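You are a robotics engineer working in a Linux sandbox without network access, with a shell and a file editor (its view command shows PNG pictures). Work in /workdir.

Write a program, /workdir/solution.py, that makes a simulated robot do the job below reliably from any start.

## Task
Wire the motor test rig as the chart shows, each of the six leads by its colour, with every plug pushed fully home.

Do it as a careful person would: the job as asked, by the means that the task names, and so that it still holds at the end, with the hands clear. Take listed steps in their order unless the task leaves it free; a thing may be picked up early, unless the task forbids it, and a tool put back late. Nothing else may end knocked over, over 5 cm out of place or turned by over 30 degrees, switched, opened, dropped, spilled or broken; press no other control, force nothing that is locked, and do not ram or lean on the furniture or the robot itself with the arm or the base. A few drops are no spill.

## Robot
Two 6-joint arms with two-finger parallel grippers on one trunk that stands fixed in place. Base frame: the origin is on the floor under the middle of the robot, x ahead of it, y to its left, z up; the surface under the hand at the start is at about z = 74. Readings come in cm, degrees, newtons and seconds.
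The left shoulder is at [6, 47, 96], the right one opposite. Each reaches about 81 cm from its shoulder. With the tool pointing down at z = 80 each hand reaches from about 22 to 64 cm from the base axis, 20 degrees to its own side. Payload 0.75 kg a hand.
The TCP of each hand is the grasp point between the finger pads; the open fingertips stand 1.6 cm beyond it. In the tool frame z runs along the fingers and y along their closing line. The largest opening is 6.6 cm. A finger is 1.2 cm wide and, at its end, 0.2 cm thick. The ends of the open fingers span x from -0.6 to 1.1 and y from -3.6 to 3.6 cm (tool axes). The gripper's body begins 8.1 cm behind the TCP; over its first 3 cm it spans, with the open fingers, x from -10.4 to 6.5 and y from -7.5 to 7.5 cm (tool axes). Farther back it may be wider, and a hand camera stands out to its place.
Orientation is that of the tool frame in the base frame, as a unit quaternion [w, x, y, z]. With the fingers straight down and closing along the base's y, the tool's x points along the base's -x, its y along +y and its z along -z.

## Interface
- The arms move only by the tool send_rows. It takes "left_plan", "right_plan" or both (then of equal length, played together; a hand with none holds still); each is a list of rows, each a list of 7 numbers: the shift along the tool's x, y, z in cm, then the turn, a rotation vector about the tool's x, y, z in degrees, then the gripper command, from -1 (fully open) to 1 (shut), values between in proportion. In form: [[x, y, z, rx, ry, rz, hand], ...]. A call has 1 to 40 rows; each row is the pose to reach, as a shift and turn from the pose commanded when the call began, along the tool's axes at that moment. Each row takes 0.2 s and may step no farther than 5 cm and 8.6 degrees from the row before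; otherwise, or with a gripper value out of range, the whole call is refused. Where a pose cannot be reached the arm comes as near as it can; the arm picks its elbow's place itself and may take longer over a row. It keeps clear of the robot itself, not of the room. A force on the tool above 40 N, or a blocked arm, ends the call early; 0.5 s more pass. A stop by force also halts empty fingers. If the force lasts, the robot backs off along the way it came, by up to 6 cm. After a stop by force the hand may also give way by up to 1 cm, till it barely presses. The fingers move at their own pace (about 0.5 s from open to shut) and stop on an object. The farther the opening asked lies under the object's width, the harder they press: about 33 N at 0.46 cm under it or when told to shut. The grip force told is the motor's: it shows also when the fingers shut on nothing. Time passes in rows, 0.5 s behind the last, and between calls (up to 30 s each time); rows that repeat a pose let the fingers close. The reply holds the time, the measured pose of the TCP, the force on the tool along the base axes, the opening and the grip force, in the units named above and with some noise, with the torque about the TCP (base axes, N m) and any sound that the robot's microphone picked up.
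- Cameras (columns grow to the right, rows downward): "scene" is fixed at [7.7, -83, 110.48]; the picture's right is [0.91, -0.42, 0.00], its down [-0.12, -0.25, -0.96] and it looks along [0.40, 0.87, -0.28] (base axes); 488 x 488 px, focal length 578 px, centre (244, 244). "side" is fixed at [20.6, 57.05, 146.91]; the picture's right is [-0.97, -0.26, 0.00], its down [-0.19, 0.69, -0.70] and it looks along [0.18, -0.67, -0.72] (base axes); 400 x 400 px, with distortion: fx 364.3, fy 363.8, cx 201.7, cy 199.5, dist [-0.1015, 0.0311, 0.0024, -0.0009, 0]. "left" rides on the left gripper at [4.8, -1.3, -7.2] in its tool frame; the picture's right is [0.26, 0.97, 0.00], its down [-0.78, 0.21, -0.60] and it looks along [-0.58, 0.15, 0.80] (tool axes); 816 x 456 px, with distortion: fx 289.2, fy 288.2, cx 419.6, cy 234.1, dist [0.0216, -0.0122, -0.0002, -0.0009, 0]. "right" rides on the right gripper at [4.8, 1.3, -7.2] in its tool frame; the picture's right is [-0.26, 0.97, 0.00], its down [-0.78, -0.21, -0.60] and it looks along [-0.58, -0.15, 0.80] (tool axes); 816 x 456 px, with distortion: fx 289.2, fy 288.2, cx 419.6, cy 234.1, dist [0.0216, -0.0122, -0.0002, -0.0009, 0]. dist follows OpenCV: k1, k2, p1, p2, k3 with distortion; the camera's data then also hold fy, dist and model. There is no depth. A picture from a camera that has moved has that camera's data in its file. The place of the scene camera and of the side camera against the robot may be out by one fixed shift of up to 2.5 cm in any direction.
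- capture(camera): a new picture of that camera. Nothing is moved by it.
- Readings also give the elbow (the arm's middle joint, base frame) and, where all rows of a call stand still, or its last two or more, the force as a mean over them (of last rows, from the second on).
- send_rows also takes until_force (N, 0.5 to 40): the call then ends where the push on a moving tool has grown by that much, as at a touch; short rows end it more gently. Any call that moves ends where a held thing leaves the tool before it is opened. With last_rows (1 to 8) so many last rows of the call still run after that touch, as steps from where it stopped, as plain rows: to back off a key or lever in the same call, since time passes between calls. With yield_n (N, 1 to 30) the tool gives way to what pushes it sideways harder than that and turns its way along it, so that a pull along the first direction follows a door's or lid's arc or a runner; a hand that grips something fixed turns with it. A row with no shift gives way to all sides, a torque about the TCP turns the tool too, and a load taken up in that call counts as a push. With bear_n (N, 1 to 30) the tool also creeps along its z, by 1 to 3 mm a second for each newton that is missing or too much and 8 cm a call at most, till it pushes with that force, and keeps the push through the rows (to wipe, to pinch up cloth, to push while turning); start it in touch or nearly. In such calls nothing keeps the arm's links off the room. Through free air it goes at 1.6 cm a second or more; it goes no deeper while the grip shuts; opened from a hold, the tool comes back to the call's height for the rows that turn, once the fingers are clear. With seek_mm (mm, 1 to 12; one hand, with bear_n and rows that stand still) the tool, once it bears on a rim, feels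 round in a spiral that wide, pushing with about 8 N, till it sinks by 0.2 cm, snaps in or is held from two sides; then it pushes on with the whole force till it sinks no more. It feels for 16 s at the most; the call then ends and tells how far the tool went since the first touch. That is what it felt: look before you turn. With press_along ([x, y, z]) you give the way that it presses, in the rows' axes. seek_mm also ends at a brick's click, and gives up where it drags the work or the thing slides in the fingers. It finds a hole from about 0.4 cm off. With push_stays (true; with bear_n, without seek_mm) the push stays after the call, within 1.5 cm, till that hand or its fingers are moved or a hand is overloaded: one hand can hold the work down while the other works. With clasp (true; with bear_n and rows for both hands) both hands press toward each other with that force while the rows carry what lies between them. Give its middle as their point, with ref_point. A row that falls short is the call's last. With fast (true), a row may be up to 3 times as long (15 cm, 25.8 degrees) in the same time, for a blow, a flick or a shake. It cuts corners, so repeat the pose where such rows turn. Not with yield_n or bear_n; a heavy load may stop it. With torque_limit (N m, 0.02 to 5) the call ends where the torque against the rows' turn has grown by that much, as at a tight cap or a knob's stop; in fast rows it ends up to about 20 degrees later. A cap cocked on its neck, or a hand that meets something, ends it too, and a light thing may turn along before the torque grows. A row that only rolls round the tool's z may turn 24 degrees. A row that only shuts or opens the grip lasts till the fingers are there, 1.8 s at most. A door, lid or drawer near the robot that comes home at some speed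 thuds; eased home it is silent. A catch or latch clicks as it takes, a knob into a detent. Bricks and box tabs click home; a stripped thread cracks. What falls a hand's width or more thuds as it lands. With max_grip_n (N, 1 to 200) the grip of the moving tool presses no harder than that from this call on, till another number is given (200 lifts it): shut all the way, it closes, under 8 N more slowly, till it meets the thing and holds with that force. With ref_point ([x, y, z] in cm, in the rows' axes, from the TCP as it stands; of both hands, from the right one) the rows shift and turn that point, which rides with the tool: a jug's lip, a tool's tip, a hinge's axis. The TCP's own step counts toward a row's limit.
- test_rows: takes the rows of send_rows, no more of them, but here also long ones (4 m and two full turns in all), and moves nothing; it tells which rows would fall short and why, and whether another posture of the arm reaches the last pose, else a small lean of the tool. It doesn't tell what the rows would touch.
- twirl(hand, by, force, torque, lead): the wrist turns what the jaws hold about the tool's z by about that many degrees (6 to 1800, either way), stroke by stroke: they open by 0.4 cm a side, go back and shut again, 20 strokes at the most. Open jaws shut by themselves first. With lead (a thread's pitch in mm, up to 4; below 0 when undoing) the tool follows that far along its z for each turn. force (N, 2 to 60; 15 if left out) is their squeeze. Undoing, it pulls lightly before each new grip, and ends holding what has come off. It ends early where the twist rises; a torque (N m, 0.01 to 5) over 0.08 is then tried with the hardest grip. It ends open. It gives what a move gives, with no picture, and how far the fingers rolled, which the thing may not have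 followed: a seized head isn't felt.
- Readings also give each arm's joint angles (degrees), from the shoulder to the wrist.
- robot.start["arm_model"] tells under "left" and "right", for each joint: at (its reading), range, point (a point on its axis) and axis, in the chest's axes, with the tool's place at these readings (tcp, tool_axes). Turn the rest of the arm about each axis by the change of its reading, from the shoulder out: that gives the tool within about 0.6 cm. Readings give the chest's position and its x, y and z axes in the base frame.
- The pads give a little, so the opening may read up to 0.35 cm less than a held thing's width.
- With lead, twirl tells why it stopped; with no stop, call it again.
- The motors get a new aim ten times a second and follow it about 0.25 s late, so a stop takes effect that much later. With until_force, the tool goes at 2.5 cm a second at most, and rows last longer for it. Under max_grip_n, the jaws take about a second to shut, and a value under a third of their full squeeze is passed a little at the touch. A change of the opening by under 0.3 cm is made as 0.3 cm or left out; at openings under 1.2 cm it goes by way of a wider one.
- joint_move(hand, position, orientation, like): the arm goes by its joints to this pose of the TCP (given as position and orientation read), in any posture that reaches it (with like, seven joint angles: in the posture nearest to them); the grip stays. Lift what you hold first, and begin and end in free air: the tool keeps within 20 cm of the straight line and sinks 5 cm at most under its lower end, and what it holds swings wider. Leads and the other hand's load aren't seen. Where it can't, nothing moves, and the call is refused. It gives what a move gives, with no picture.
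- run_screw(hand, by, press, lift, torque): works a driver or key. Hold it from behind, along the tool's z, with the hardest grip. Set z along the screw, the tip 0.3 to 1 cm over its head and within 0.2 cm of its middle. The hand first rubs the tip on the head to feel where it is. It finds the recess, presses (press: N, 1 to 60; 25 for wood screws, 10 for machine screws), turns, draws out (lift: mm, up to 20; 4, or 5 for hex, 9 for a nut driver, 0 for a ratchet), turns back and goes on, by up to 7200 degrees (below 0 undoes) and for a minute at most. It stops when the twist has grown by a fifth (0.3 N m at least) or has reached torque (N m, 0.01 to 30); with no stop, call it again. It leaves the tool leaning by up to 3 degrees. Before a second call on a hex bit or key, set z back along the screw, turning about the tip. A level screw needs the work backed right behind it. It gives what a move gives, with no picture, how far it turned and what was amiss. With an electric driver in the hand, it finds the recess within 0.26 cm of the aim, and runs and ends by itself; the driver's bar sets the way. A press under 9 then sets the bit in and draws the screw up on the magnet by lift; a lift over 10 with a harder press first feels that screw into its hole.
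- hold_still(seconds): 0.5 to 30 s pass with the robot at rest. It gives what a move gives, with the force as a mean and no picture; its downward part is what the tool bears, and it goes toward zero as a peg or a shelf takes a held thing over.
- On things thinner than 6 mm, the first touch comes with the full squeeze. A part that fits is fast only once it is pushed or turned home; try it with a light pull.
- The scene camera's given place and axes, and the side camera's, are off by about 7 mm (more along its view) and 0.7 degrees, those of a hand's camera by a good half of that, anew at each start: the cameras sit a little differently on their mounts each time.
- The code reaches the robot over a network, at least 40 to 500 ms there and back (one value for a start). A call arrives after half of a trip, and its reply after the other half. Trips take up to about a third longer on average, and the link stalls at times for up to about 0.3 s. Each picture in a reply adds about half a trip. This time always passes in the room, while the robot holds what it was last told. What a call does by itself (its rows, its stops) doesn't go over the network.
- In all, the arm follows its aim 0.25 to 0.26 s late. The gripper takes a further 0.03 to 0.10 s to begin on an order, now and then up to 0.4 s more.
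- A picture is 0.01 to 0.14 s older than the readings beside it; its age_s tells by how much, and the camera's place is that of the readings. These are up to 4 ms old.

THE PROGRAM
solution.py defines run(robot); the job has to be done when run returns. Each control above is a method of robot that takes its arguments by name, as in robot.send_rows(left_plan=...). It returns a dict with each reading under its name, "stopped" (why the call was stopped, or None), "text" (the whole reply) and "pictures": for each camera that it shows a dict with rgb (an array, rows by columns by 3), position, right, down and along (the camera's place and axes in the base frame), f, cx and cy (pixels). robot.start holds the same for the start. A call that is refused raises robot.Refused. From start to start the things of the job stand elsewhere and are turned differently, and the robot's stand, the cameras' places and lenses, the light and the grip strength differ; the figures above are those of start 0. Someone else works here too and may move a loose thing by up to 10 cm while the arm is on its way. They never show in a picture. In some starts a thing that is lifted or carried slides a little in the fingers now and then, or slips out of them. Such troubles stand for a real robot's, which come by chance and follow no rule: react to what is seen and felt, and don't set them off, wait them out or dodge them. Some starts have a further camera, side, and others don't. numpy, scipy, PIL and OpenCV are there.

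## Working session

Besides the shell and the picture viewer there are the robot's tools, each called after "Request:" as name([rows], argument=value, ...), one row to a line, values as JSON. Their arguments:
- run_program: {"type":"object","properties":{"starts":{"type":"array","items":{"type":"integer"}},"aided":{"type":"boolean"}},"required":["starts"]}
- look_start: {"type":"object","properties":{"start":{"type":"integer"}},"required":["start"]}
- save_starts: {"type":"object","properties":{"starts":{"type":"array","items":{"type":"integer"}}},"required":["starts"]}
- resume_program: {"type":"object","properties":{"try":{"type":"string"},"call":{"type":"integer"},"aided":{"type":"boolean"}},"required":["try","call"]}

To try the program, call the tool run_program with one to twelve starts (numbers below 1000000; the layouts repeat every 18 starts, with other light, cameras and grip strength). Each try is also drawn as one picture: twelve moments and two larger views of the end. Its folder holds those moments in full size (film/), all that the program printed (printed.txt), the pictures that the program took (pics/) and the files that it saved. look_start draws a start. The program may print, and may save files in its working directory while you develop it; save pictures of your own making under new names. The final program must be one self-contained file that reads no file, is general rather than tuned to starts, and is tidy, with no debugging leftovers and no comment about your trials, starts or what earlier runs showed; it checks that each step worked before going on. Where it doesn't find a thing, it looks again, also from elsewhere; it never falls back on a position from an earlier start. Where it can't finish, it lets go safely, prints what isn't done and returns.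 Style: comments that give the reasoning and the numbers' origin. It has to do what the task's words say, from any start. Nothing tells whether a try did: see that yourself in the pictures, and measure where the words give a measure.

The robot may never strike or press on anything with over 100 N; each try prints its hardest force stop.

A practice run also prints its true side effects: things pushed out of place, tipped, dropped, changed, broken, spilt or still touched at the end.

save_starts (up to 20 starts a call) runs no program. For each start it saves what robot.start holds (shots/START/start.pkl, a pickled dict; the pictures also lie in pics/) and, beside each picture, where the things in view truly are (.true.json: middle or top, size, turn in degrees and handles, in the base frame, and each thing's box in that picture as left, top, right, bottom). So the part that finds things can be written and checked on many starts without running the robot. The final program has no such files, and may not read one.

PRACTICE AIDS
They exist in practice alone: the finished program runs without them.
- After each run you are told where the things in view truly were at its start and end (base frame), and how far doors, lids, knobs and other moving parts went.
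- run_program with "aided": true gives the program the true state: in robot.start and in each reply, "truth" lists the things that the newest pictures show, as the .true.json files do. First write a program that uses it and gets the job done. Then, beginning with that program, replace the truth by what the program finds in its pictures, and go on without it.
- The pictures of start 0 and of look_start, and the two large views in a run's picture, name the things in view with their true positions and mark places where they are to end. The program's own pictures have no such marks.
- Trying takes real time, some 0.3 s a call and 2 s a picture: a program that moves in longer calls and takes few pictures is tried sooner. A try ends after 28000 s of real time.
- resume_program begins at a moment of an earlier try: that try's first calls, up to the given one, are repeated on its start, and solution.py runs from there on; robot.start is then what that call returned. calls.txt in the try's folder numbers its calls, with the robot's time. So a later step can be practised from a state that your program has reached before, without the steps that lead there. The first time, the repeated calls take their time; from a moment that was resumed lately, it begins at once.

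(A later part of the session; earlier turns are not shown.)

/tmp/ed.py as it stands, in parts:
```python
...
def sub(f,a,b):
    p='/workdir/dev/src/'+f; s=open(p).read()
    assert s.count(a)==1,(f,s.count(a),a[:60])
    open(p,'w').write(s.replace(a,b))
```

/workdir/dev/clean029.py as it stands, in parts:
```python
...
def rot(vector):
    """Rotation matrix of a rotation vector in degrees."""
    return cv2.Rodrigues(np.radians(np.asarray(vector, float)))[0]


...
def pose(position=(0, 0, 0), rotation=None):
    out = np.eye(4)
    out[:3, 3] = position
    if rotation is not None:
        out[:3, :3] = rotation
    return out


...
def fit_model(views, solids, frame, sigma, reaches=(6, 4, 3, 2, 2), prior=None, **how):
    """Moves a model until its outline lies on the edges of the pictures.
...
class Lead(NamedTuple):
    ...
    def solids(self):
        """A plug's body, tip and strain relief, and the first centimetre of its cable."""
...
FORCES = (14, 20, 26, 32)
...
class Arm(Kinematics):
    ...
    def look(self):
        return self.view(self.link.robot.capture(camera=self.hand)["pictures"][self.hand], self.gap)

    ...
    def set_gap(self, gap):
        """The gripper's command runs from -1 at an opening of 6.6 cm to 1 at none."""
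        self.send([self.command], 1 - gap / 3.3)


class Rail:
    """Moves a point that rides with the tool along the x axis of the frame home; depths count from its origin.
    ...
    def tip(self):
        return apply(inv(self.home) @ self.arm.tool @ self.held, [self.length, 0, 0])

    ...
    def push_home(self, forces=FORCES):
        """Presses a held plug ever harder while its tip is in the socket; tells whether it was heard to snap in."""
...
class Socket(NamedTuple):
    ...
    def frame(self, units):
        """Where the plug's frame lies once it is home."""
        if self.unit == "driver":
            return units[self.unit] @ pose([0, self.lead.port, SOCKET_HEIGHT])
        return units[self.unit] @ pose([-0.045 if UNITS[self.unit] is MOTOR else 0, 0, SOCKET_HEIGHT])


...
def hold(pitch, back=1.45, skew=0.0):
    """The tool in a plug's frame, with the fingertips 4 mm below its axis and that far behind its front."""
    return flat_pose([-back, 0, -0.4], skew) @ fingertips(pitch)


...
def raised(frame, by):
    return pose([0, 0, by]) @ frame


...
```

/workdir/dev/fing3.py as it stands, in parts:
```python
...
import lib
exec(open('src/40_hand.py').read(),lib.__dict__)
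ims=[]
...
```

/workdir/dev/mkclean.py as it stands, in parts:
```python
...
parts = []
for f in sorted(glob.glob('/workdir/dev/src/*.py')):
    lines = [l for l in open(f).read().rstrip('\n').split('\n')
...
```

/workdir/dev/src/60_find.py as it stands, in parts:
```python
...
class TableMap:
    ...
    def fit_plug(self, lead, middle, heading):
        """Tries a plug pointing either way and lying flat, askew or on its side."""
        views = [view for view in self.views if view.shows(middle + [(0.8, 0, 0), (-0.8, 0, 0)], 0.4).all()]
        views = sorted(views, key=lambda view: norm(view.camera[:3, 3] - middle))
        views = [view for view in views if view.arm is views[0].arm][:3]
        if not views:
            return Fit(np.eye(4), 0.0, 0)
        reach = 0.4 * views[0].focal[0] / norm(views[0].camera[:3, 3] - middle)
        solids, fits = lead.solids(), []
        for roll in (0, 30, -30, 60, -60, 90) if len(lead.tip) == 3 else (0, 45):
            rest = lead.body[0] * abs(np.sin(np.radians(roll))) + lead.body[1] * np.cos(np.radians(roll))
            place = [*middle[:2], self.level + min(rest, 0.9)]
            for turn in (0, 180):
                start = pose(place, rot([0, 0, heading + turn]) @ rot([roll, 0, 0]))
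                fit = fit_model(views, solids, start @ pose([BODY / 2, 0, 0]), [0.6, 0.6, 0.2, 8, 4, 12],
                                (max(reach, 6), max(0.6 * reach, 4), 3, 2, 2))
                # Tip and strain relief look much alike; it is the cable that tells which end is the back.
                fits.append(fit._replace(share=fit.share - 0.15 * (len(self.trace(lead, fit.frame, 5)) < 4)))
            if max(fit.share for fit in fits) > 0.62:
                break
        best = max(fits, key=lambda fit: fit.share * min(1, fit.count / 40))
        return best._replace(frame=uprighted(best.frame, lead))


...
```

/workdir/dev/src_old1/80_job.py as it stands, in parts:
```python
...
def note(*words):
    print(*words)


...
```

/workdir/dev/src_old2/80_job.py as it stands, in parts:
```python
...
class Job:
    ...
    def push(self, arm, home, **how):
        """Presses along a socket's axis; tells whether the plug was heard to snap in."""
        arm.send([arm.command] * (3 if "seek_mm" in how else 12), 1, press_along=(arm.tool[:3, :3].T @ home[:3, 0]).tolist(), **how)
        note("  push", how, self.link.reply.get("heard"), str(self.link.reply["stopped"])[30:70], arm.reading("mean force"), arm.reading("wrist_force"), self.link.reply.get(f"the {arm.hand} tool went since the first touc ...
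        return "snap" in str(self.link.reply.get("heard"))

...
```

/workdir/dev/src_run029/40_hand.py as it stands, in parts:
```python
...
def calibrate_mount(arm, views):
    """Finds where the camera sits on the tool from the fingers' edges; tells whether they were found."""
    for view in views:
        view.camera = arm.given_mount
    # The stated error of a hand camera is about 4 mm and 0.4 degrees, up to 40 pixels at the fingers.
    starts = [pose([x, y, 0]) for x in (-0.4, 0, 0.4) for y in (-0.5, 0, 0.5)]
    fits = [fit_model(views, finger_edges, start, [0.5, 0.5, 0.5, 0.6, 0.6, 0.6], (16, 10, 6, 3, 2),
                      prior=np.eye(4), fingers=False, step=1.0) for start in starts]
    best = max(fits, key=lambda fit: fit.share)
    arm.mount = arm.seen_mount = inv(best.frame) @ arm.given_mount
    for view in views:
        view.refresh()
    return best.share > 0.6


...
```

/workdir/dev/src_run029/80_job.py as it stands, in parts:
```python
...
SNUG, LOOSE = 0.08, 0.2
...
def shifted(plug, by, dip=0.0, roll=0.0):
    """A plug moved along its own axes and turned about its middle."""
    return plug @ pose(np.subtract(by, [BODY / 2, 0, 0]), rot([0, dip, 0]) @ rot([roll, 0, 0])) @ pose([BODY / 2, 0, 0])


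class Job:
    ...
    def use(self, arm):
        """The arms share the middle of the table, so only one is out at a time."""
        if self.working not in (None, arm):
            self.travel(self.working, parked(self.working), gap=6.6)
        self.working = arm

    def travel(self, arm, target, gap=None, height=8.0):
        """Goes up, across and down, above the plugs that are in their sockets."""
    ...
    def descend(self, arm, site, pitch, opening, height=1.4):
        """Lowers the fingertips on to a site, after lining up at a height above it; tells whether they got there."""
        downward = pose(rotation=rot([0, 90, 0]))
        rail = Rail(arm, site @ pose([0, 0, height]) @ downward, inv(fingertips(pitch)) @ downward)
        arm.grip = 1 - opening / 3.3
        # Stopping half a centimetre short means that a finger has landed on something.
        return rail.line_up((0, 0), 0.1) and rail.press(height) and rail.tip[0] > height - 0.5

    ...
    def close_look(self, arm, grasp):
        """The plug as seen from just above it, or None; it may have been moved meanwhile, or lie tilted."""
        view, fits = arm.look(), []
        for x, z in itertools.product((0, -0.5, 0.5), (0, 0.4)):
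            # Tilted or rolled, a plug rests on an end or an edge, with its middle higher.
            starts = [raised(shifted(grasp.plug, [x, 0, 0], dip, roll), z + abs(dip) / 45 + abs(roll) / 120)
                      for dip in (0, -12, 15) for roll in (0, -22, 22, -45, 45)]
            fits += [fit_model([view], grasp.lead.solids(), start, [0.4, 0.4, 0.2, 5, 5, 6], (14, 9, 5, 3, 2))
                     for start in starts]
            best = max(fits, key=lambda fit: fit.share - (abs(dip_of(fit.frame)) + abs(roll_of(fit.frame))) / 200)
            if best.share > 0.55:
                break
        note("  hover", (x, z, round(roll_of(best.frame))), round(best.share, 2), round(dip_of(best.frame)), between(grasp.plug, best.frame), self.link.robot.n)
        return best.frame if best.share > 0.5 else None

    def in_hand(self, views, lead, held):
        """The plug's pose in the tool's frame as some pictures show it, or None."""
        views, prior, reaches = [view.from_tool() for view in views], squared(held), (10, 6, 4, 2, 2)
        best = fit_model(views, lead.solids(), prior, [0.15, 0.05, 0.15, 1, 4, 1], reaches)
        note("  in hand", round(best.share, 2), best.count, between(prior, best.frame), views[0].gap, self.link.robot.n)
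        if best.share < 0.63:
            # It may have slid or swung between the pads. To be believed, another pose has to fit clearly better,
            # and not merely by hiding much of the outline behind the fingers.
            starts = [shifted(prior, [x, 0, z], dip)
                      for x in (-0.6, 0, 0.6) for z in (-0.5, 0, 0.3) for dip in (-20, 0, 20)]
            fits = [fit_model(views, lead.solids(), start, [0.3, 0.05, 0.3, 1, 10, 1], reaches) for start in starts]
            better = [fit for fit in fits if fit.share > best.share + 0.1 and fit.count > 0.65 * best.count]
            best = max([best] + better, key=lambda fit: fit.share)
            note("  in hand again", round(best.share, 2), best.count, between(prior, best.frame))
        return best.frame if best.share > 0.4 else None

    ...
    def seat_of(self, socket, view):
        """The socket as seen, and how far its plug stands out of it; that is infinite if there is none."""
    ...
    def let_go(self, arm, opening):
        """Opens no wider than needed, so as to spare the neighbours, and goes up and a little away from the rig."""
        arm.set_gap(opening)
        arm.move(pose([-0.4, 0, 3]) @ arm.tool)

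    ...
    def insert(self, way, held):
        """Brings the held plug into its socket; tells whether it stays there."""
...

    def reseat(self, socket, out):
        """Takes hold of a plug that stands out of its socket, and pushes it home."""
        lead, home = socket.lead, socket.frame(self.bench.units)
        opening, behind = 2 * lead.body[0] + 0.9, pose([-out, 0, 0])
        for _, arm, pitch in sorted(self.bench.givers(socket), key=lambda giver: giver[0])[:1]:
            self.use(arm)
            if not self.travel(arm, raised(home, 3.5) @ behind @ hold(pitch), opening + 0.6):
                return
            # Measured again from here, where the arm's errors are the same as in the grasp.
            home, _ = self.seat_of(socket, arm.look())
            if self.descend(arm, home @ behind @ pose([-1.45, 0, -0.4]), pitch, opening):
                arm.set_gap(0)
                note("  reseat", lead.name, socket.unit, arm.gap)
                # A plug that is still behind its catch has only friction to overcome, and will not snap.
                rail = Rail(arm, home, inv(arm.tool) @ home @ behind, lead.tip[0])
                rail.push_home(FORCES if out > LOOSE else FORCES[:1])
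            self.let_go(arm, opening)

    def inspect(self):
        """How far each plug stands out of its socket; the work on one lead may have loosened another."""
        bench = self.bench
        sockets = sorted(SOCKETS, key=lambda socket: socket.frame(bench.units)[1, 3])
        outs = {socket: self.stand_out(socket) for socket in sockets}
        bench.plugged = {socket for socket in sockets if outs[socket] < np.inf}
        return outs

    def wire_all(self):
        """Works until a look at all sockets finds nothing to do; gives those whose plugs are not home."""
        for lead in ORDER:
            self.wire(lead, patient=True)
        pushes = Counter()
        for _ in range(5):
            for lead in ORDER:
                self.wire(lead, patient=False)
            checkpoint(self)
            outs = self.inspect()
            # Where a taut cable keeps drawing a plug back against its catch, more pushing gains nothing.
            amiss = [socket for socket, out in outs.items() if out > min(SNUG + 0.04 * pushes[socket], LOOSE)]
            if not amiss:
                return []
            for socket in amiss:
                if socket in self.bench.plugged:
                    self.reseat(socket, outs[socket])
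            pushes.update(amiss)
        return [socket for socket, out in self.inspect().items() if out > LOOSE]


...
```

Request:
resume_program(try="029_start201", call=644)

```text
start 201: the program ran to its end; ended at 1128 s after 0 calls; force stops 5, the hardest at 59 N; side effects: none; picture: runs/031_start201/film.png
truly, at the start (base frame, cm): red lead middle [39.4, 6.7, 74.3]; red plug middle [51.2, 9.1, 74.6], turned -92.0 degrees; red plug middle [51.0, 3.5, 74.6], turned -92.0 degrees; green lead middle [36.0, 18.7, 74.3]; green plug middle [46.1, 25.1, 74.6], turned -71.0 degrees; green plug middle [47.9, 19.8, 74.6], turned -71.0 degrees; blue lead middle [35.1, -3.4, 74.4]; blue plug middle [46.5, -0.8, 74.6], turned -90.0 degrees; blue plug middle [46.9, -4.9, 74.6], turned -85.0 degrees; yellow lead middle [38.5, -8.8, 74.3]; yellow plug middle [50.5, -11.5, 74.6], turned -115.0 degrees; yellow plug middle [48.0, -16.5, 74.6], turned -116.0 degrees; white lead middle [28.7, -27.5, 74.3]; white plug middle [40.0, -23.4, 74.6], turned -84.0 degrees; white plug middle [40.6, -29.0, 74.6], turned -84.0 degrees; black lead middle [26.2, -41.7, 74.2]
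truly, at the end (base frame, cm): red lead middle [44.2, 7.2, 75.9]; red plug middle [55.1, 15.5, 78.0], turned -90.0 degrees; red plug middle [55.1, -1.0, 78.0], turned -91.0 degrees; green lead middle [46.1, 9.5, 76.7]; green plug middle [55.1, 23.5, 78.0], turned -90.0 degrees; green plug middle [55.1, -4.6, 78.0], turned -90.0 degrees; blue lead middle [44.1, -0.3, 76.0]; blue plug middle [55.1, 7.5, 78.0], turned -90.0 degrees; blue plug middle [55.0, -8.2, 78.0], turned -90.0 degrees; yellow lead middle [44.1, -19.2, 75.8]; yellow plug middle [55.4, -11.8, 78.0], turned -90.0 degrees; yellow plug middle [55.4, -27.0, 78.0], turned -90.0 degrees; white lead middle [44.6, -25.6, 75.9]; white plug middle [55.1, -15.5, 77.9], turned -89.0 degrees; white plug middle [55.1, -35.5, 78.0], turned -90.0 degrees; black lead middle [47.8, -32.3, 77.1]
time_s: 1128.1
left_position: [29.79, 40.12, 100.24]
left_orientation: [-0.08, 0.031, 0.996, 0.008]
left_wrist_force: [2.8, -1.4, -0.2]
left_ft_torque: [0.03, -0.1, 0.0]
left_finger_gap: 6.58
left_gripper_force: 0.2
left_joint angles: [15.1, -13.7, 0.0, 116.4, 1.2, 86.5, 11.4]
left_elbow: [4.7, 47.29, 126.6]
right_position: [55.13, -45.94, 81.4]
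right_orientation: [0.213, 0.02, 0.977, 0.009]
right_wrist_force: [1.7, -0.3, 2.3]
right_ft_torque: [0.03, 0.21, -0.06]
right_finger_gap: 2.18
right_gripper_force: 0.1
right_joint angles: [1.2, 26.9, 0.0, 106.1, 0.3, 22.3, 3.1]
right_elbow: [24.9, -46.61, 120.0]
right joints allow a turn about the tool's z of: [170.0, -180.0]
chest position: [0.0, -0.0, 95.98]
chest axes: [[1.0, 0.0, 0.0], [0.0, 1.0, 0.0], [0.0, 0.0, 1.0]]
stops so far: 5, the hardest at 59 N
```

Request:
resume_program(try="029_start201", call=226)

```text
start 201: the program ran to its end; ended at 402 s after 0 calls; force stops 2, the hardest at 40 N; side effects: none; picture: runs/032_start201/film.png
truly, at the start (base frame, cm): red lead middle [39.4, 6.7, 74.3]; red plug middle [51.2, 9.1, 74.6], turned -92.0 degrees; red plug middle [51.0, 3.5, 74.6], turned -92.0 degrees; green lead middle [36.0, 18.7, 74.3]; green plug middle [46.1, 25.1, 74.6], turned -71.0 degrees; green plug middle [47.9, 19.8, 74.6], turned -71.0 degrees; blue lead middle [35.1, -3.4, 74.4]; blue plug middle [46.5, -0.8, 74.6], turned -90.0 degrees; blue plug middle [46.9, -4.9, 74.6], turned -85.0 degrees; yellow lead middle [38.5, -8.8, 74.3]; yellow plug middle [50.5, -11.5, 74.6], turned -115.0 degrees; yellow plug middle [48.0, -16.5, 74.6], turned -116.0 degrees; white lead middle [28.7, -27.5, 74.3]; white plug middle [40.0, -23.4, 74.6], turned -84.0 degrees; white plug middle [40.6, -29.0, 74.6], turned -84.0 degrees; black lead middle [26.2, -41.7, 74.2]
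truly, at the end (base frame, cm): red lead middle [44.1, 7.2, 76.0]; red plug middle [55.1, 15.5, 78.0], turned -90.0 degrees; red plug middle [55.0, -0.9, 78.0], turned -93.0 degrees; green lead middle [36.0, 18.7, 74.3]; green plug middle [46.1, 25.1, 74.6], turned -71.0 degrees; green plug middle [47.9, 19.8, 74.6], turned -71.0 degrees; blue lead middle [44.0, -0.1, 76.0]; blue plug middle [55.1, 7.5, 78.0], turned -90.0 degrees; blue plug middle [55.0, -8.1, 78.0], turned -93.0 degrees; yellow lead middle [44.1, -19.0, 76.1]; yellow plug middle [55.4, -11.8, 78.0], turned -90.0 degrees; yellow plug middle [55.4, -27.0, 78.0], turned -90.0 degrees; white lead middle [28.7, -27.5, 74.3]; white plug middle [40.0, -23.4, 74.6], turned -84.0 degrees; white plug middle [40.6, -29.0, 74.6], turned -84.0 degrees; black lead middle [26.2, -41.7, 74.2]
taken
```

```bash
cd /workdir/runs; head -c 300 031_start201/printed.txt; echo; awk '($1>=200 && $1<=226)||($1>=450 && $1<=510)||($1>=594 && $1<=617){printf "%s:%.1f%s ", $1, $2-p, ($4=="capture"?"c":"")} {p=$2}' 029_start201/calls.txt
```

```text
time_s: 1128.1
left_position: [29.79, 40.12, 100.24]
left_orientation: [-0.08, 0.031, 0.996, 0.008]
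left_wrist_force: [2.8, -1.4, -0.2]
left_ft_torque: [0.03, -0.1, 0.0]
left_finger_gap: 6.58
left_gripper_force: 0.2
left_joint angles: [15.1, -13.7, 0.0, 116.4, 1.2, 86.5, 11.4]
left_elbow: [4.7, 47.2
200:0.3c 201:2.8 202:2.6 203:2.7 204:2.5 205:2.6 206:1.8 207:1.9 208:1.5 209:1.0 210:1.8 211:0.2c 212:1.5 213:0.2c 214:1.1 215:0.3c 216:2.7 217:2.6 218:2.6 219:2.5 220:1.8 221:3.0 222:1.2 223:1.0 224:4.0 225:2.6 226:0.2c 450:0.3c 451:2.8 452:2.5 453:1.7 454:1.0 455:1.0 456:0.9 457:2.6 458:0.2c 459:1.8 460:0.2c 461:2.3 462:0.3c 463:3.0 464:0.2c 465:2.8 466:1.7 467:1.0 468:0.9 469:1.0 470:2.6 471:0.3c 472:2.2 473:0.2c 474:4.0 475:0.3c 476:2.8 477:1.7 478:0.9 479:0.9 480:1.0 481:3.4 482:0.3c 483:1.8 484:0.3c 485:2.4 486:0.2c 487:3.8 488:0.3c 489:1.7 490:0.3c 491:1.7 492:0.2c 493:1.7 494:0.2c 495:1.9 496:0.3c 497:4.1 498:0.2c 499:2.6 500:2.5 501:2.6 502:1.8 503:1.1 504:2.6 505:1.6 506:0.9 507:1.0 508:2.3 509:0.3c 510:1.8 594:0.2c 595:2.9 596:2.5 597:2.6 598:2.5 599:1.8 600:1.1 601:3.0 602:1.8 603:0.9 604:1.8 605:0.3c 606:2.8 607:2.6 608:2.5 609:2.6 610:2.7 611:1.7 612:1.2 613:3.2 614:1.8 615:1.0 616:6.2 617:0.2c 
```

Request:
resume_program(try="029_start201", call=594)

```text
start 201: the program ran to its end; ended at 1041 s after 0 calls; force stops 3, the hardest at 59 N; side effects: none; picture: runs/033_start201/film.png
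truly, at the start (base frame, cm): red lead middle [39.4, 6.7, 74.3]; red plug middle [51.2, 9.1, 74.6], turned -92.0 degrees; red plug middle [51.0, 3.5, 74.6], turned -92.0 degrees; green lead middle [36.0, 18.7, 74.3]; green plug middle [46.1, 25.1, 74.6], turned -71.0 degrees; green plug middle [47.9, 19.8, 74.6], turned -71.0 degrees; blue lead middle [35.1, -3.4, 74.4]; blue plug middle [46.5, -0.8, 74.6], turned -90.0 degrees; blue plug middle [46.9, -4.9, 74.6], turned -85.0 degrees; yellow lead middle [38.5, -8.8, 74.3]; yellow plug middle [50.5, -11.5, 74.6], turned -115.0 degrees; yellow plug middle [48.0, -16.5, 74.6], turned -116.0 degrees; white lead middle [28.7, -27.5, 74.3]; white plug middle [40.0, -23.4, 74.6], turned -84.0 degrees; white plug middle [40.6, -29.0, 74.6], turned -84.0 degrees; black lead middle [26.2, -41.7, 74.2]
truly, at the end (base frame, cm): red lead middle [44.1, 7.3, 75.9]; red plug middle [55.1, 15.5, 78.0], turned -90.0 degrees; red plug middle [55.0, -0.9, 77.9], turned -93.0 degrees; green lead middle [46.1, 9.5, 76.7]; green plug middle [55.1, 23.5, 78.0], turned -90.0 degrees; green plug middle [55.1, -4.6, 78.0], turned -90.0 degrees; blue lead middle [44.0, -0.1, 76.0]; blue plug middle [55.1, 7.5, 78.0], turned -90.0 degrees; blue plug middle [55.0, -8.1, 78.0], turned -94.0 degrees; yellow lead middle [44.1, -19.2, 75.8]; yellow plug middle [55.4, -11.8, 78.0], turned -90.0 degrees; yellow plug middle [55.4, -27.0, 78.0], turned -90.0 degrees; white lead middle [44.6, -25.6, 75.9]; white plug middle [55.1, -15.5, 77.9], turned -89.0 degrees; white plug middle [55.1, -35.5, 78.0], turned -90.0 degrees; black lead middle [47.8, -32.3, 77.1]
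taken
```

```bash
cd /workdir/runs; awk '($1>=58 && $1<=200)||($1>=227 && $1<=288)||($1>=345 && $1<=418)||($1>=517 && $1<=567){ if ($4=="capture") printf "|%s ", $1; else printf "%.1f ", $2-p} {p=$2}' 029_start201/calls.txt
```

```text
|58 1.8 |60 1.3 |62 2.8 2.6 1.8 3.2 2.0 1.1 2.6 |70 3.2 |72 2.9 2.7 1.8 1.2 1.2 1.8 |79 1.5 |81 1.1 |83 2.7 2.6 2.6 1.7 3.1 1.6 0.9 3.0 |92 2.8 |94 2.8 2.6 1.8 1.1 1.2 1.6 |101 1.6 |103 1.2 |105 2.8 2.5 2.6 1.8 2.6 3.0 1.9 1.1 2.2 |115 5.1 4.7 |118 2.9 0.9 1.0 2.1 |123 2.6 |125 3.1 2.6 1.8 1.2 1.1 1.8 |132 1.6 |134 1.1 |136 2.8 2.6 2.5 2.5 1.8 3.0 1.1 1.0 2.6 |146 3.9 5.3 |149 2.9 2.5 2.6 2.6 2.6 1.7 1.2 1.3 1.8 |159 1.5 |161 1.3 |163 2.8 2.5 1.9 3.0 2.4 0.9 5.2 3.3 |172 3.9 |174 3.1 2.5 2.6 1.8 1.1 1.9 1.1 1.9 1.1 1.2 1.0 1.0 2.5 |188 3.4 |190 2.9 1.7 1.2 1.2 2.6 |196 1.7 |198 1.0 |200 2.8 |228 2.8 2.6 1.8 1.2 1.1 1.8 |235 1.5 |237 1.0 |239 2.8 2.6 2.5 2.6 1.8 3.0 1.9 1.0 2.1 |249 6.2 |251 2.9 2.6 2.5 2.6 1.8 1.2 2.0 1.1 2.4 0.9 1.6 0.9 1.0 2.5 |266 3.4 |268 1.3 2.5 2.6 1.7 1.2 1.2 3.0 |276 1.6 |278 1.1 |280 2.8 2.6 1.7 3.0 1.5 1.2 3.3 |288 |345 3.8 |347 3.0 2.5 2.6 2.6 1.7 1.2 1.1 2.0 |356 1.5 |358 1.1 |360 2.8 2.6 2.6 2.7 2.5 1.8 3.0 1.2 0.9 3.0 |371 4.9 3.4 |374 5.1 3.8 |377 2.9 2.6 1.7 1.2 1.2 5.0 0.9 1.1 1.0 1.0 5.2 3.3 |390 4.7 |392 1.3 2.6 2.6 2.5 2.6 2.6 1.9 1.1 1.1 3.4 |403 1.5 |405 1.1 |407 2.8 2.6 2.6 2.6 2.5 1.7 3.0 2.0 1.0 3.4 |418 |517 2.9 2.7 2.5 2.6 1.8 1.1 1.2 2.6 |526 1.5 |528 1.1 |530 2.9 2.5 2.6 2.5 2.6 1.8 3.1 1.5 1.0 3.0 |541 1.7 |543 2.2 |545 7.1 |547 2.8 2.6 2.6 1.7 1.2 1.1 7.8 |555 1.4 |557 1.0 |559 2.8 2.6 1.7 3.0 1.9 1.0 4.2 |567 
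```

Request:
resume_program(try="029_start201", call=450)

```text
start 201: the program ran to its end; ended at 807 s after 0 calls; force stops 0; side effects: none; picture: runs/034_start201/film.png
truly, at the start (base frame, cm): red lead middle [39.4, 6.7, 74.3]; red plug middle [51.2, 9.1, 74.6], turned -92.0 degrees; red plug middle [51.0, 3.5, 74.6], turned -92.0 degrees; green lead middle [36.0, 18.7, 74.3]; green plug middle [46.1, 25.1, 74.6], turned -71.0 degrees; green plug middle [47.9, 19.8, 74.6], turned -71.0 degrees; blue lead middle [35.1, -3.4, 74.4]; blue plug middle [46.5, -0.8, 74.6], turned -90.0 degrees; blue plug middle [46.9, -4.9, 74.6], turned -85.0 degrees; yellow lead middle [38.5, -8.8, 74.3]; yellow plug middle [50.5, -11.5, 74.6], turned -115.0 degrees; yellow plug middle [48.0, -16.5, 74.6], turned -116.0 degrees; white lead middle [28.7, -27.5, 74.3]; white plug middle [40.0, -23.4, 74.6], turned -84.0 degrees; white plug middle [40.6, -29.0, 74.6], turned -84.0 degrees; black lead middle [26.2, -41.7, 74.2]
truly, at the end (base frame, cm): red lead middle [44.1, 7.3, 75.9]; red plug middle [55.1, 15.5, 78.0], turned -90.0 degrees; red plug middle [55.0, -0.9, 77.9], turned -93.0 degrees; green lead middle [46.1, 9.5, 76.7]; green plug middle [55.1, 23.5, 78.0], turned -90.0 degrees; green plug middle [55.1, -4.6, 78.0], turned -90.0 degrees; blue lead middle [44.0, -0.1, 76.0]; blue plug middle [55.1, 7.5, 78.0], turned -90.0 degrees; blue plug middle [55.0, -8.1, 78.0], turned -94.0 degrees; yellow lead middle [44.1, -19.2, 75.9]; yellow plug middle [55.4, -11.8, 78.0], turned -90.0 degrees; yellow plug middle [55.4, -27.0, 78.0], turned -90.0 degrees; white lead middle [44.5, -25.6, 76.1]; white plug middle [55.1, -15.4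, 77.9], turned -89.0 degrees; white plug middle [55.1, -35.5, 78.0], turned -90.0 degrees; black lead middle [26.5, -40.8, 74.3]
taken
```

Request:
resume_program(try="029_start201", call=482)

```text
start 201: the program ran to its end; ended at 855 s after 0 calls; force stops 3, the hardest at 59 N; side effects: none; picture: runs/035_start201/film.png
truly, at the start (base frame, cm): red lead middle [39.4, 6.7, 74.3]; red plug middle [51.2, 9.1, 74.6], turned -92.0 degrees; red plug middle [51.0, 3.5, 74.6], turned -92.0 degrees; green lead middle [36.0, 18.7, 74.3]; green plug middle [46.1, 25.1, 74.6], turned -71.0 degrees; green plug middle [47.9, 19.8, 74.6], turned -71.0 degrees; blue lead middle [35.1, -3.4, 74.4]; blue plug middle [46.5, -0.8, 74.6], turned -90.0 degrees; blue plug middle [46.9, -4.9, 74.6], turned -85.0 degrees; yellow lead middle [38.5, -8.8, 74.3]; yellow plug middle [50.5, -11.5, 74.6], turned -115.0 degrees; yellow plug middle [48.0, -16.5, 74.6], turned -116.0 degrees; white lead middle [28.7, -27.5, 74.3]; white plug middle [40.0, -23.4, 74.6], turned -84.0 degrees; white plug middle [40.6, -29.0, 74.6], turned -84.0 degrees; black lead middle [26.2, -41.7, 74.2]
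truly, at the end (base frame, cm): red lead middle [44.1, 7.3, 75.9]; red plug middle [55.1, 15.5, 78.0], turned -90.0 degrees; red plug middle [55.0, -0.9, 77.9], turned -93.0 degrees; green lead middle [46.1, 9.5, 76.7]; green plug middle [55.1, 23.5, 78.0], turned -90.0 degrees; green plug middle [55.1, -4.6, 78.0], turned -90.0 degrees; blue lead middle [44.0, -0.1, 76.0]; blue plug middle [55.1, 7.5, 78.0], turned -90.0 degrees; blue plug middle [55.0, -8.1, 78.0], turned -94.0 degrees; yellow lead middle [44.1, -19.2, 75.9]; yellow plug middle [55.4, -11.8, 78.0], turned -90.0 degrees; yellow plug middle [55.4, -27.0, 78.0], turned -90.0 degrees; white lead middle [44.5, -25.6, 76.1]; white plug middle [55.1, -15.4, 77.9], turned -89.0 degrees; white plug middle [55.1, -35.5, 78.0], turned -90.0 degrees; black lead middle [26.5, -40.8, 74.3]
taken
```

```bash
cd /workdir/dev; cat > /tmp/e4.py <<'E'
import sys,re; sys.path.insert(0,'/tmp')
from ed import sub
f='80_job.py'
s=open('/workdir/dev/src/'+f).read()
a=s.index('    def reseat(self, socket, out):'); b=s.index('    def inspect(self):')
s=s[:a]+'''    def reseat(self, socket, out):
        """Takes hold of a plug that stands out of its socket and pushes it home; tells whether it came to the push."""
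        lead, home, givers = socket.lead, socket.frame(self.bench.units), self.bench.givers(socket)
        if not givers:
            return False
        _, arm, pitch = min(givers, key=lambda giver: giver[0])
        opening, behind = 2 * lead.body[0] + 0.9, pose([-out, 0, 0])
        self.use(arm)
        if not self.travel(arm, raised(home, 3.5) @ behind @ hold(pitch), opening + 0.6):
            return False
        # Measured again from here, where the arm's errors are the same as in the grasp.
        home, _ = self.seat_of(socket, arm.look())
        reached = self.descend(arm, home @ behind @ pose([-1.45, 0, -0.4]), pitch, opening)
        if reached:
            arm.set_gap(0)
            note("  reseat", lead.name, socket.unit, arm.gap)
            # A plug that is still behind its catch has only friction to overcome, and will not snap.
            rail = Rail(arm, home, inv(arm.tool) @ home @ behind, lead.tip[0])
            rail.push_home(FORCES if out > LOOSE else FORCES[:1])
        self.let_go(arm, opening)
        return reached

'''+s[b:]
open('/workdir/dev/src/'+f,'w').write(s)
sub(f,'''                if socket in self.bench.plugged:
                    self.reseat(socket, outs[socket])
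            pushes.update(amiss)
''','''                if socket in self.bench.plugged and self.reseat(socket, outs[socket]):
                    pushes[socket] += 1
''')
sub(f,'''            starts = [raised(shifted(grasp.plug, [x, 0, 0], dip, roll), z + abs(dip) / 45 + abs(roll) / 120)
                      for dip in (0, -12, 15) for roll in (0, -22, 22, -45, 45)]
            fits += [fit_model([view], grasp.lead.solids(), start, [0.4, 0.4, 0.2, 5, 5, 6], (14, 9, 5, 3, 2))
                     for start in starts]
''','''            guesses = [raised(shifted(grasp.plug, [x, 0, 0], dip, roll), z + abs(dip) / 45 + abs(roll) / 120)
                       for dip in (0, -12, 15) for roll in (0, -22, 22, -45, 45)]
            fits += [fit_model([view], grasp.lead.solids(), guess, [0.4, 0.4, 0.2, 5, 5, 6], (14, 9, 5, 3, 2))
                     for guess in guesses]
''')
sub(f,'''            starts = [shifted(prior, [x, 0, z], dip)
                      for x in (-0.6, 0, 0.6) for z in (-0.5, 0, 0.3) for dip in (-20, 0, 20)]
            fits = [fit_model(views, lead.solids(), start, [0.3, 0.05, 0.3, 1, 10, 1], reaches) for start in starts]
''','''            guesses = [shifted(prior, [x, 0, z], dip)
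                       for x in (-0.6, 0, 0.6) for z in (-0.5, 0, 0.3) for dip in (-20, 0, 20)]
            fits = [fit_model(views, lead.solids(), guess, [0.3, 0.05, 0.3, 1, 10, 1], reaches) for guess in guesses]
''')
sub('40_hand.py','''    starts = [pose([x, y, 0]) for x in (-0.4, 0, 0.4) for y in (-0.5, 0, 0.5)]
    fits = [fit_model(views, finger_edges, start, [0.5, 0.5, 0.5, 0.6, 0.6, 0.6], (16, 10, 6, 3, 2),
                      prior=np.eye(4), fingers=False, step=1.0) for start in starts]
''','''    guesses = [pose([x, y, 0]) for x in (-0.4, 0, 0.4) for y in (-0.5, 0, 0.5)]
    fits = [fit_model(views, finger_edges, guess, [0.5, 0.5, 0.5, 0.6, 0.6, 0.6], (16, 10, 6, 3, 2),
                      prior=np.eye(4), fingers=False, step=1.0) for guess in guesses]
''')
sub('60_find.py','''                start = pose(place, rot([0, 0, heading + turn]) @ rot([roll, 0, 0]))
                fit = fit_model(views, solids, start @ pose''','''                guess = pose(place, rot([0, 0, heading + turn]) @ rot([roll, 0, 0]))
                fit = fit_model(views, solids, guess @ pose''')
E
python /tmp/e4.py; python mkclean.py; cp -r src src_run036; cp ../solution.py clean036.py; python astdiff.py clean029.py clean036.py | cut -c1-150; tail -42 ../solution.py; python -c "print([18*k+l for k,l in zip((300,411,5222,733,9044,12555,20666,777,31888,999,40110,51221),(14,15,16,17,0,1,3,6,13,2,9,11))])"
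```

```text
1797 lines; long: []
unused def run
unused in descend {'self'}
unused in close_look {'self'}
unused in in_hand {'self'}
unused in let_go {'self'}
- --
+ ++
- starts = [pose([x, y, 0]) for x in (-0.4, 0, 0.4) for y in (-0.5, 0, 0.5)]
- fits = [fit_model(views, finger_edges, start, [0.5, 0.5, 0.5, 0.6, 0.6, 0.6], (16, 10, 6, 3, 2), prior=np.eye(4), fingers=False, step=1.0) for start
+ guesses = [pose([x, y, 0]) for x in (-0.4, 0, 0.4) for y in (-0.5, 0, 0.5)]
+ fits = [fit_model(views, finger_edges, guess, [0.5, 0.5, 0.5, 0.6, 0.6, 0.6], (16, 10, 6, 3, 2), prior=np.eye(4), fingers=False, step=1.0) for guess
- start = pose(place, rot([0, 0, heading + turn]) @ rot([roll, 0, 0]))
- fit = fit_model(views, solids, start @ pose([BODY / 2, 0, 0]), [0.6, 0.6, 0.2, 8, 4, 12], (max(reach, 6), max(0.6 * reach, 4), 3, 2, 2))
+ guess = pose(place, rot([0, 0, heading + turn]) @ rot([roll, 0, 0]))
+ fit = fit_model(views, solids, guess @ pose([BODY / 2, 0, 0]), [0.6, 0.6, 0.2, 8, 4, 12], (max(reach, 6), max(0.6 * reach, 4), 3, 2, 2))
- starts = [raised(shifted(grasp.plug, [x, 0, 0], dip, roll), z + abs(dip) / 45 + abs(roll) / 120) for dip in (0, -12, 15) for roll in (0, -22, 22, -4
- fits += [fit_model([view], grasp.lead.solids(), start, [0.4, 0.4, 0.2, 5, 5, 6], (14, 9, 5, 3, 2)) for start in starts]
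+ guesses = [raised(shifted(grasp.plug, [x, 0, 0], dip, roll), z + abs(dip) / 45 + abs(roll) / 120) for dip in (0, -12, 15) for roll in (0, -22, 22, -
+ fits += [fit_model([view], grasp.lead.solids(), guess, [0.4, 0.4, 0.2, 5, 5, 6], (14, 9, 5, 3, 2)) for guess in guesses]
- starts = [shifted(prior, [x, 0, z], dip) for x in (-0.6, 0, 0.6) for z in (-0.5, 0, 0.3) for dip in (-20, 0, 20)]
- fits = [fit_model(views, lead.solids(), start, [0.3, 0.05, 0.3, 1, 10, 1], reaches) for start in starts]
+ guesses = [shifted(prior, [x, 0, z], dip) for x in (-0.6, 0, 0.6) for z in (-0.5, 0, 0.3) for dip in (-20, 0, 20)]
+ fits = [fit_model(views, lead.solids(), guess, [0.3, 0.05, 0.3, 1, 10, 1], reaches) for guess in guesses]
- lead, home = (socket.lead, socket.frame(self.bench.units))
+ lead, home, givers = (socket.lead, socket.frame(self.bench.units), self.bench.givers(socket))
+ if not givers:
+ return False
+ _, arm, pitch = min(givers, key=lambda giver: giver[0])
- for _, arm, pitch in sorted(self.bench.givers(socket), key=lambda giver: giver[0])[:1]:
- self.use(arm)
- if not self.travel(arm, raised(home, 3.5) @ behind @ hold(pitch), opening + 0.6):
- return
- home, _ = self.seat_of(socket, arm.look())
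- if self.descend(arm, home @ behind @ pose([-1.45, 0, -0.4]), pitch, opening):
- arm.set_gap(0)
- rail = Rail(arm, home, inv(arm.tool) @ home @ behind, lead.tip[0])
- rail.push_home(FORCES if out > LOOSE else FORCES[:1])
- self.let_go(arm, opening)
+ self.use(arm)
+ if not self.travel(arm, raised(home, 3.5) @ behind @ hold(pitch), opening + 0.6):
+ return False
+ home, _ = self.seat_of(socket, arm.look())
+ reached = self.descend(arm, home @ behind @ pose([-1.45, 0, -0.4]), pitch, opening)
+ if reached:
+ arm.set_gap(0)
+ rail = Rail(arm, home, inv(arm.tool) @ home @ behind, lead.tip[0])
+ rail.push_home(FORCES if out > LOOSE else FORCES[:1])
+ self.let_go(arm, opening)
+ return reached
- if socket in self.bench.plugged:
- self.reseat(socket, outs[socket])
- pushes.update(amiss)
+ if socket in self.bench.plugged and self.reseat(socket, outs[socket]):
+ pushes[socket] += 1
            rail = Rail(arm, home, inv(arm.tool) @ home @ behind, lead.tip[0])
            rail.push_home(FORCES if out > LOOSE else FORCES[:1])
        self.let_go(arm, opening)
        return reached

    def inspect(self):
        """How far each plug stands out of its socket; the work on one lead may have loosened another."""
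        bench = self.bench
        sockets = sorted(SOCKETS, key=lambda socket: socket.frame(bench.units)[1, 3])
        outs = {socket: self.stand_out(socket) for socket in sockets}
        bench.plugged = {socket for socket in sockets if outs[socket] < np.inf}
        return outs

    def wire_all(self):
        """Works until a look at all sockets finds nothing to do; gives those whose plugs are not home."""
        for lead in ORDER:
            self.wire(lead, patient=True)
        pushes = Counter()
        for _ in range(5):
            for lead in ORDER:
                self.wire(lead, patient=False)
            outs = self.inspect()
            # Where a taut cable keeps drawing a plug back against its catch, more pushing gains nothing.
            amiss = [socket for socket, out in outs.items() if out > min(SNUG + 0.04 * pushes[socket], LOOSE)]
            if not amiss:
                return []
            for socket in amiss:
                if socket in self.bench.plugged and self.reseat(socket, outs[socket]):
                    pushes[socket] += 1
        return [socket for socket, out in self.inspect().items() if out > LOOSE]


def run(robot):
    """Every attempt ends with the hand open and empty, so the arms can be parked however it has gone."""
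    job = Job(robot)
    if not job.survey():
        print("Not done: the rig could not be made out, so no lead was touched.")
        return
    faults = job.wire_all()
    job.use(None)
    for socket in faults:
        print(f"Not done: the {socket.lead.name} lead is not fully home in the {socket.unit}.")
[5414, 7413, 94012, 13211, 162792, 225991, 371991, 13992, 573997, 17984, 721989, 921989]
```

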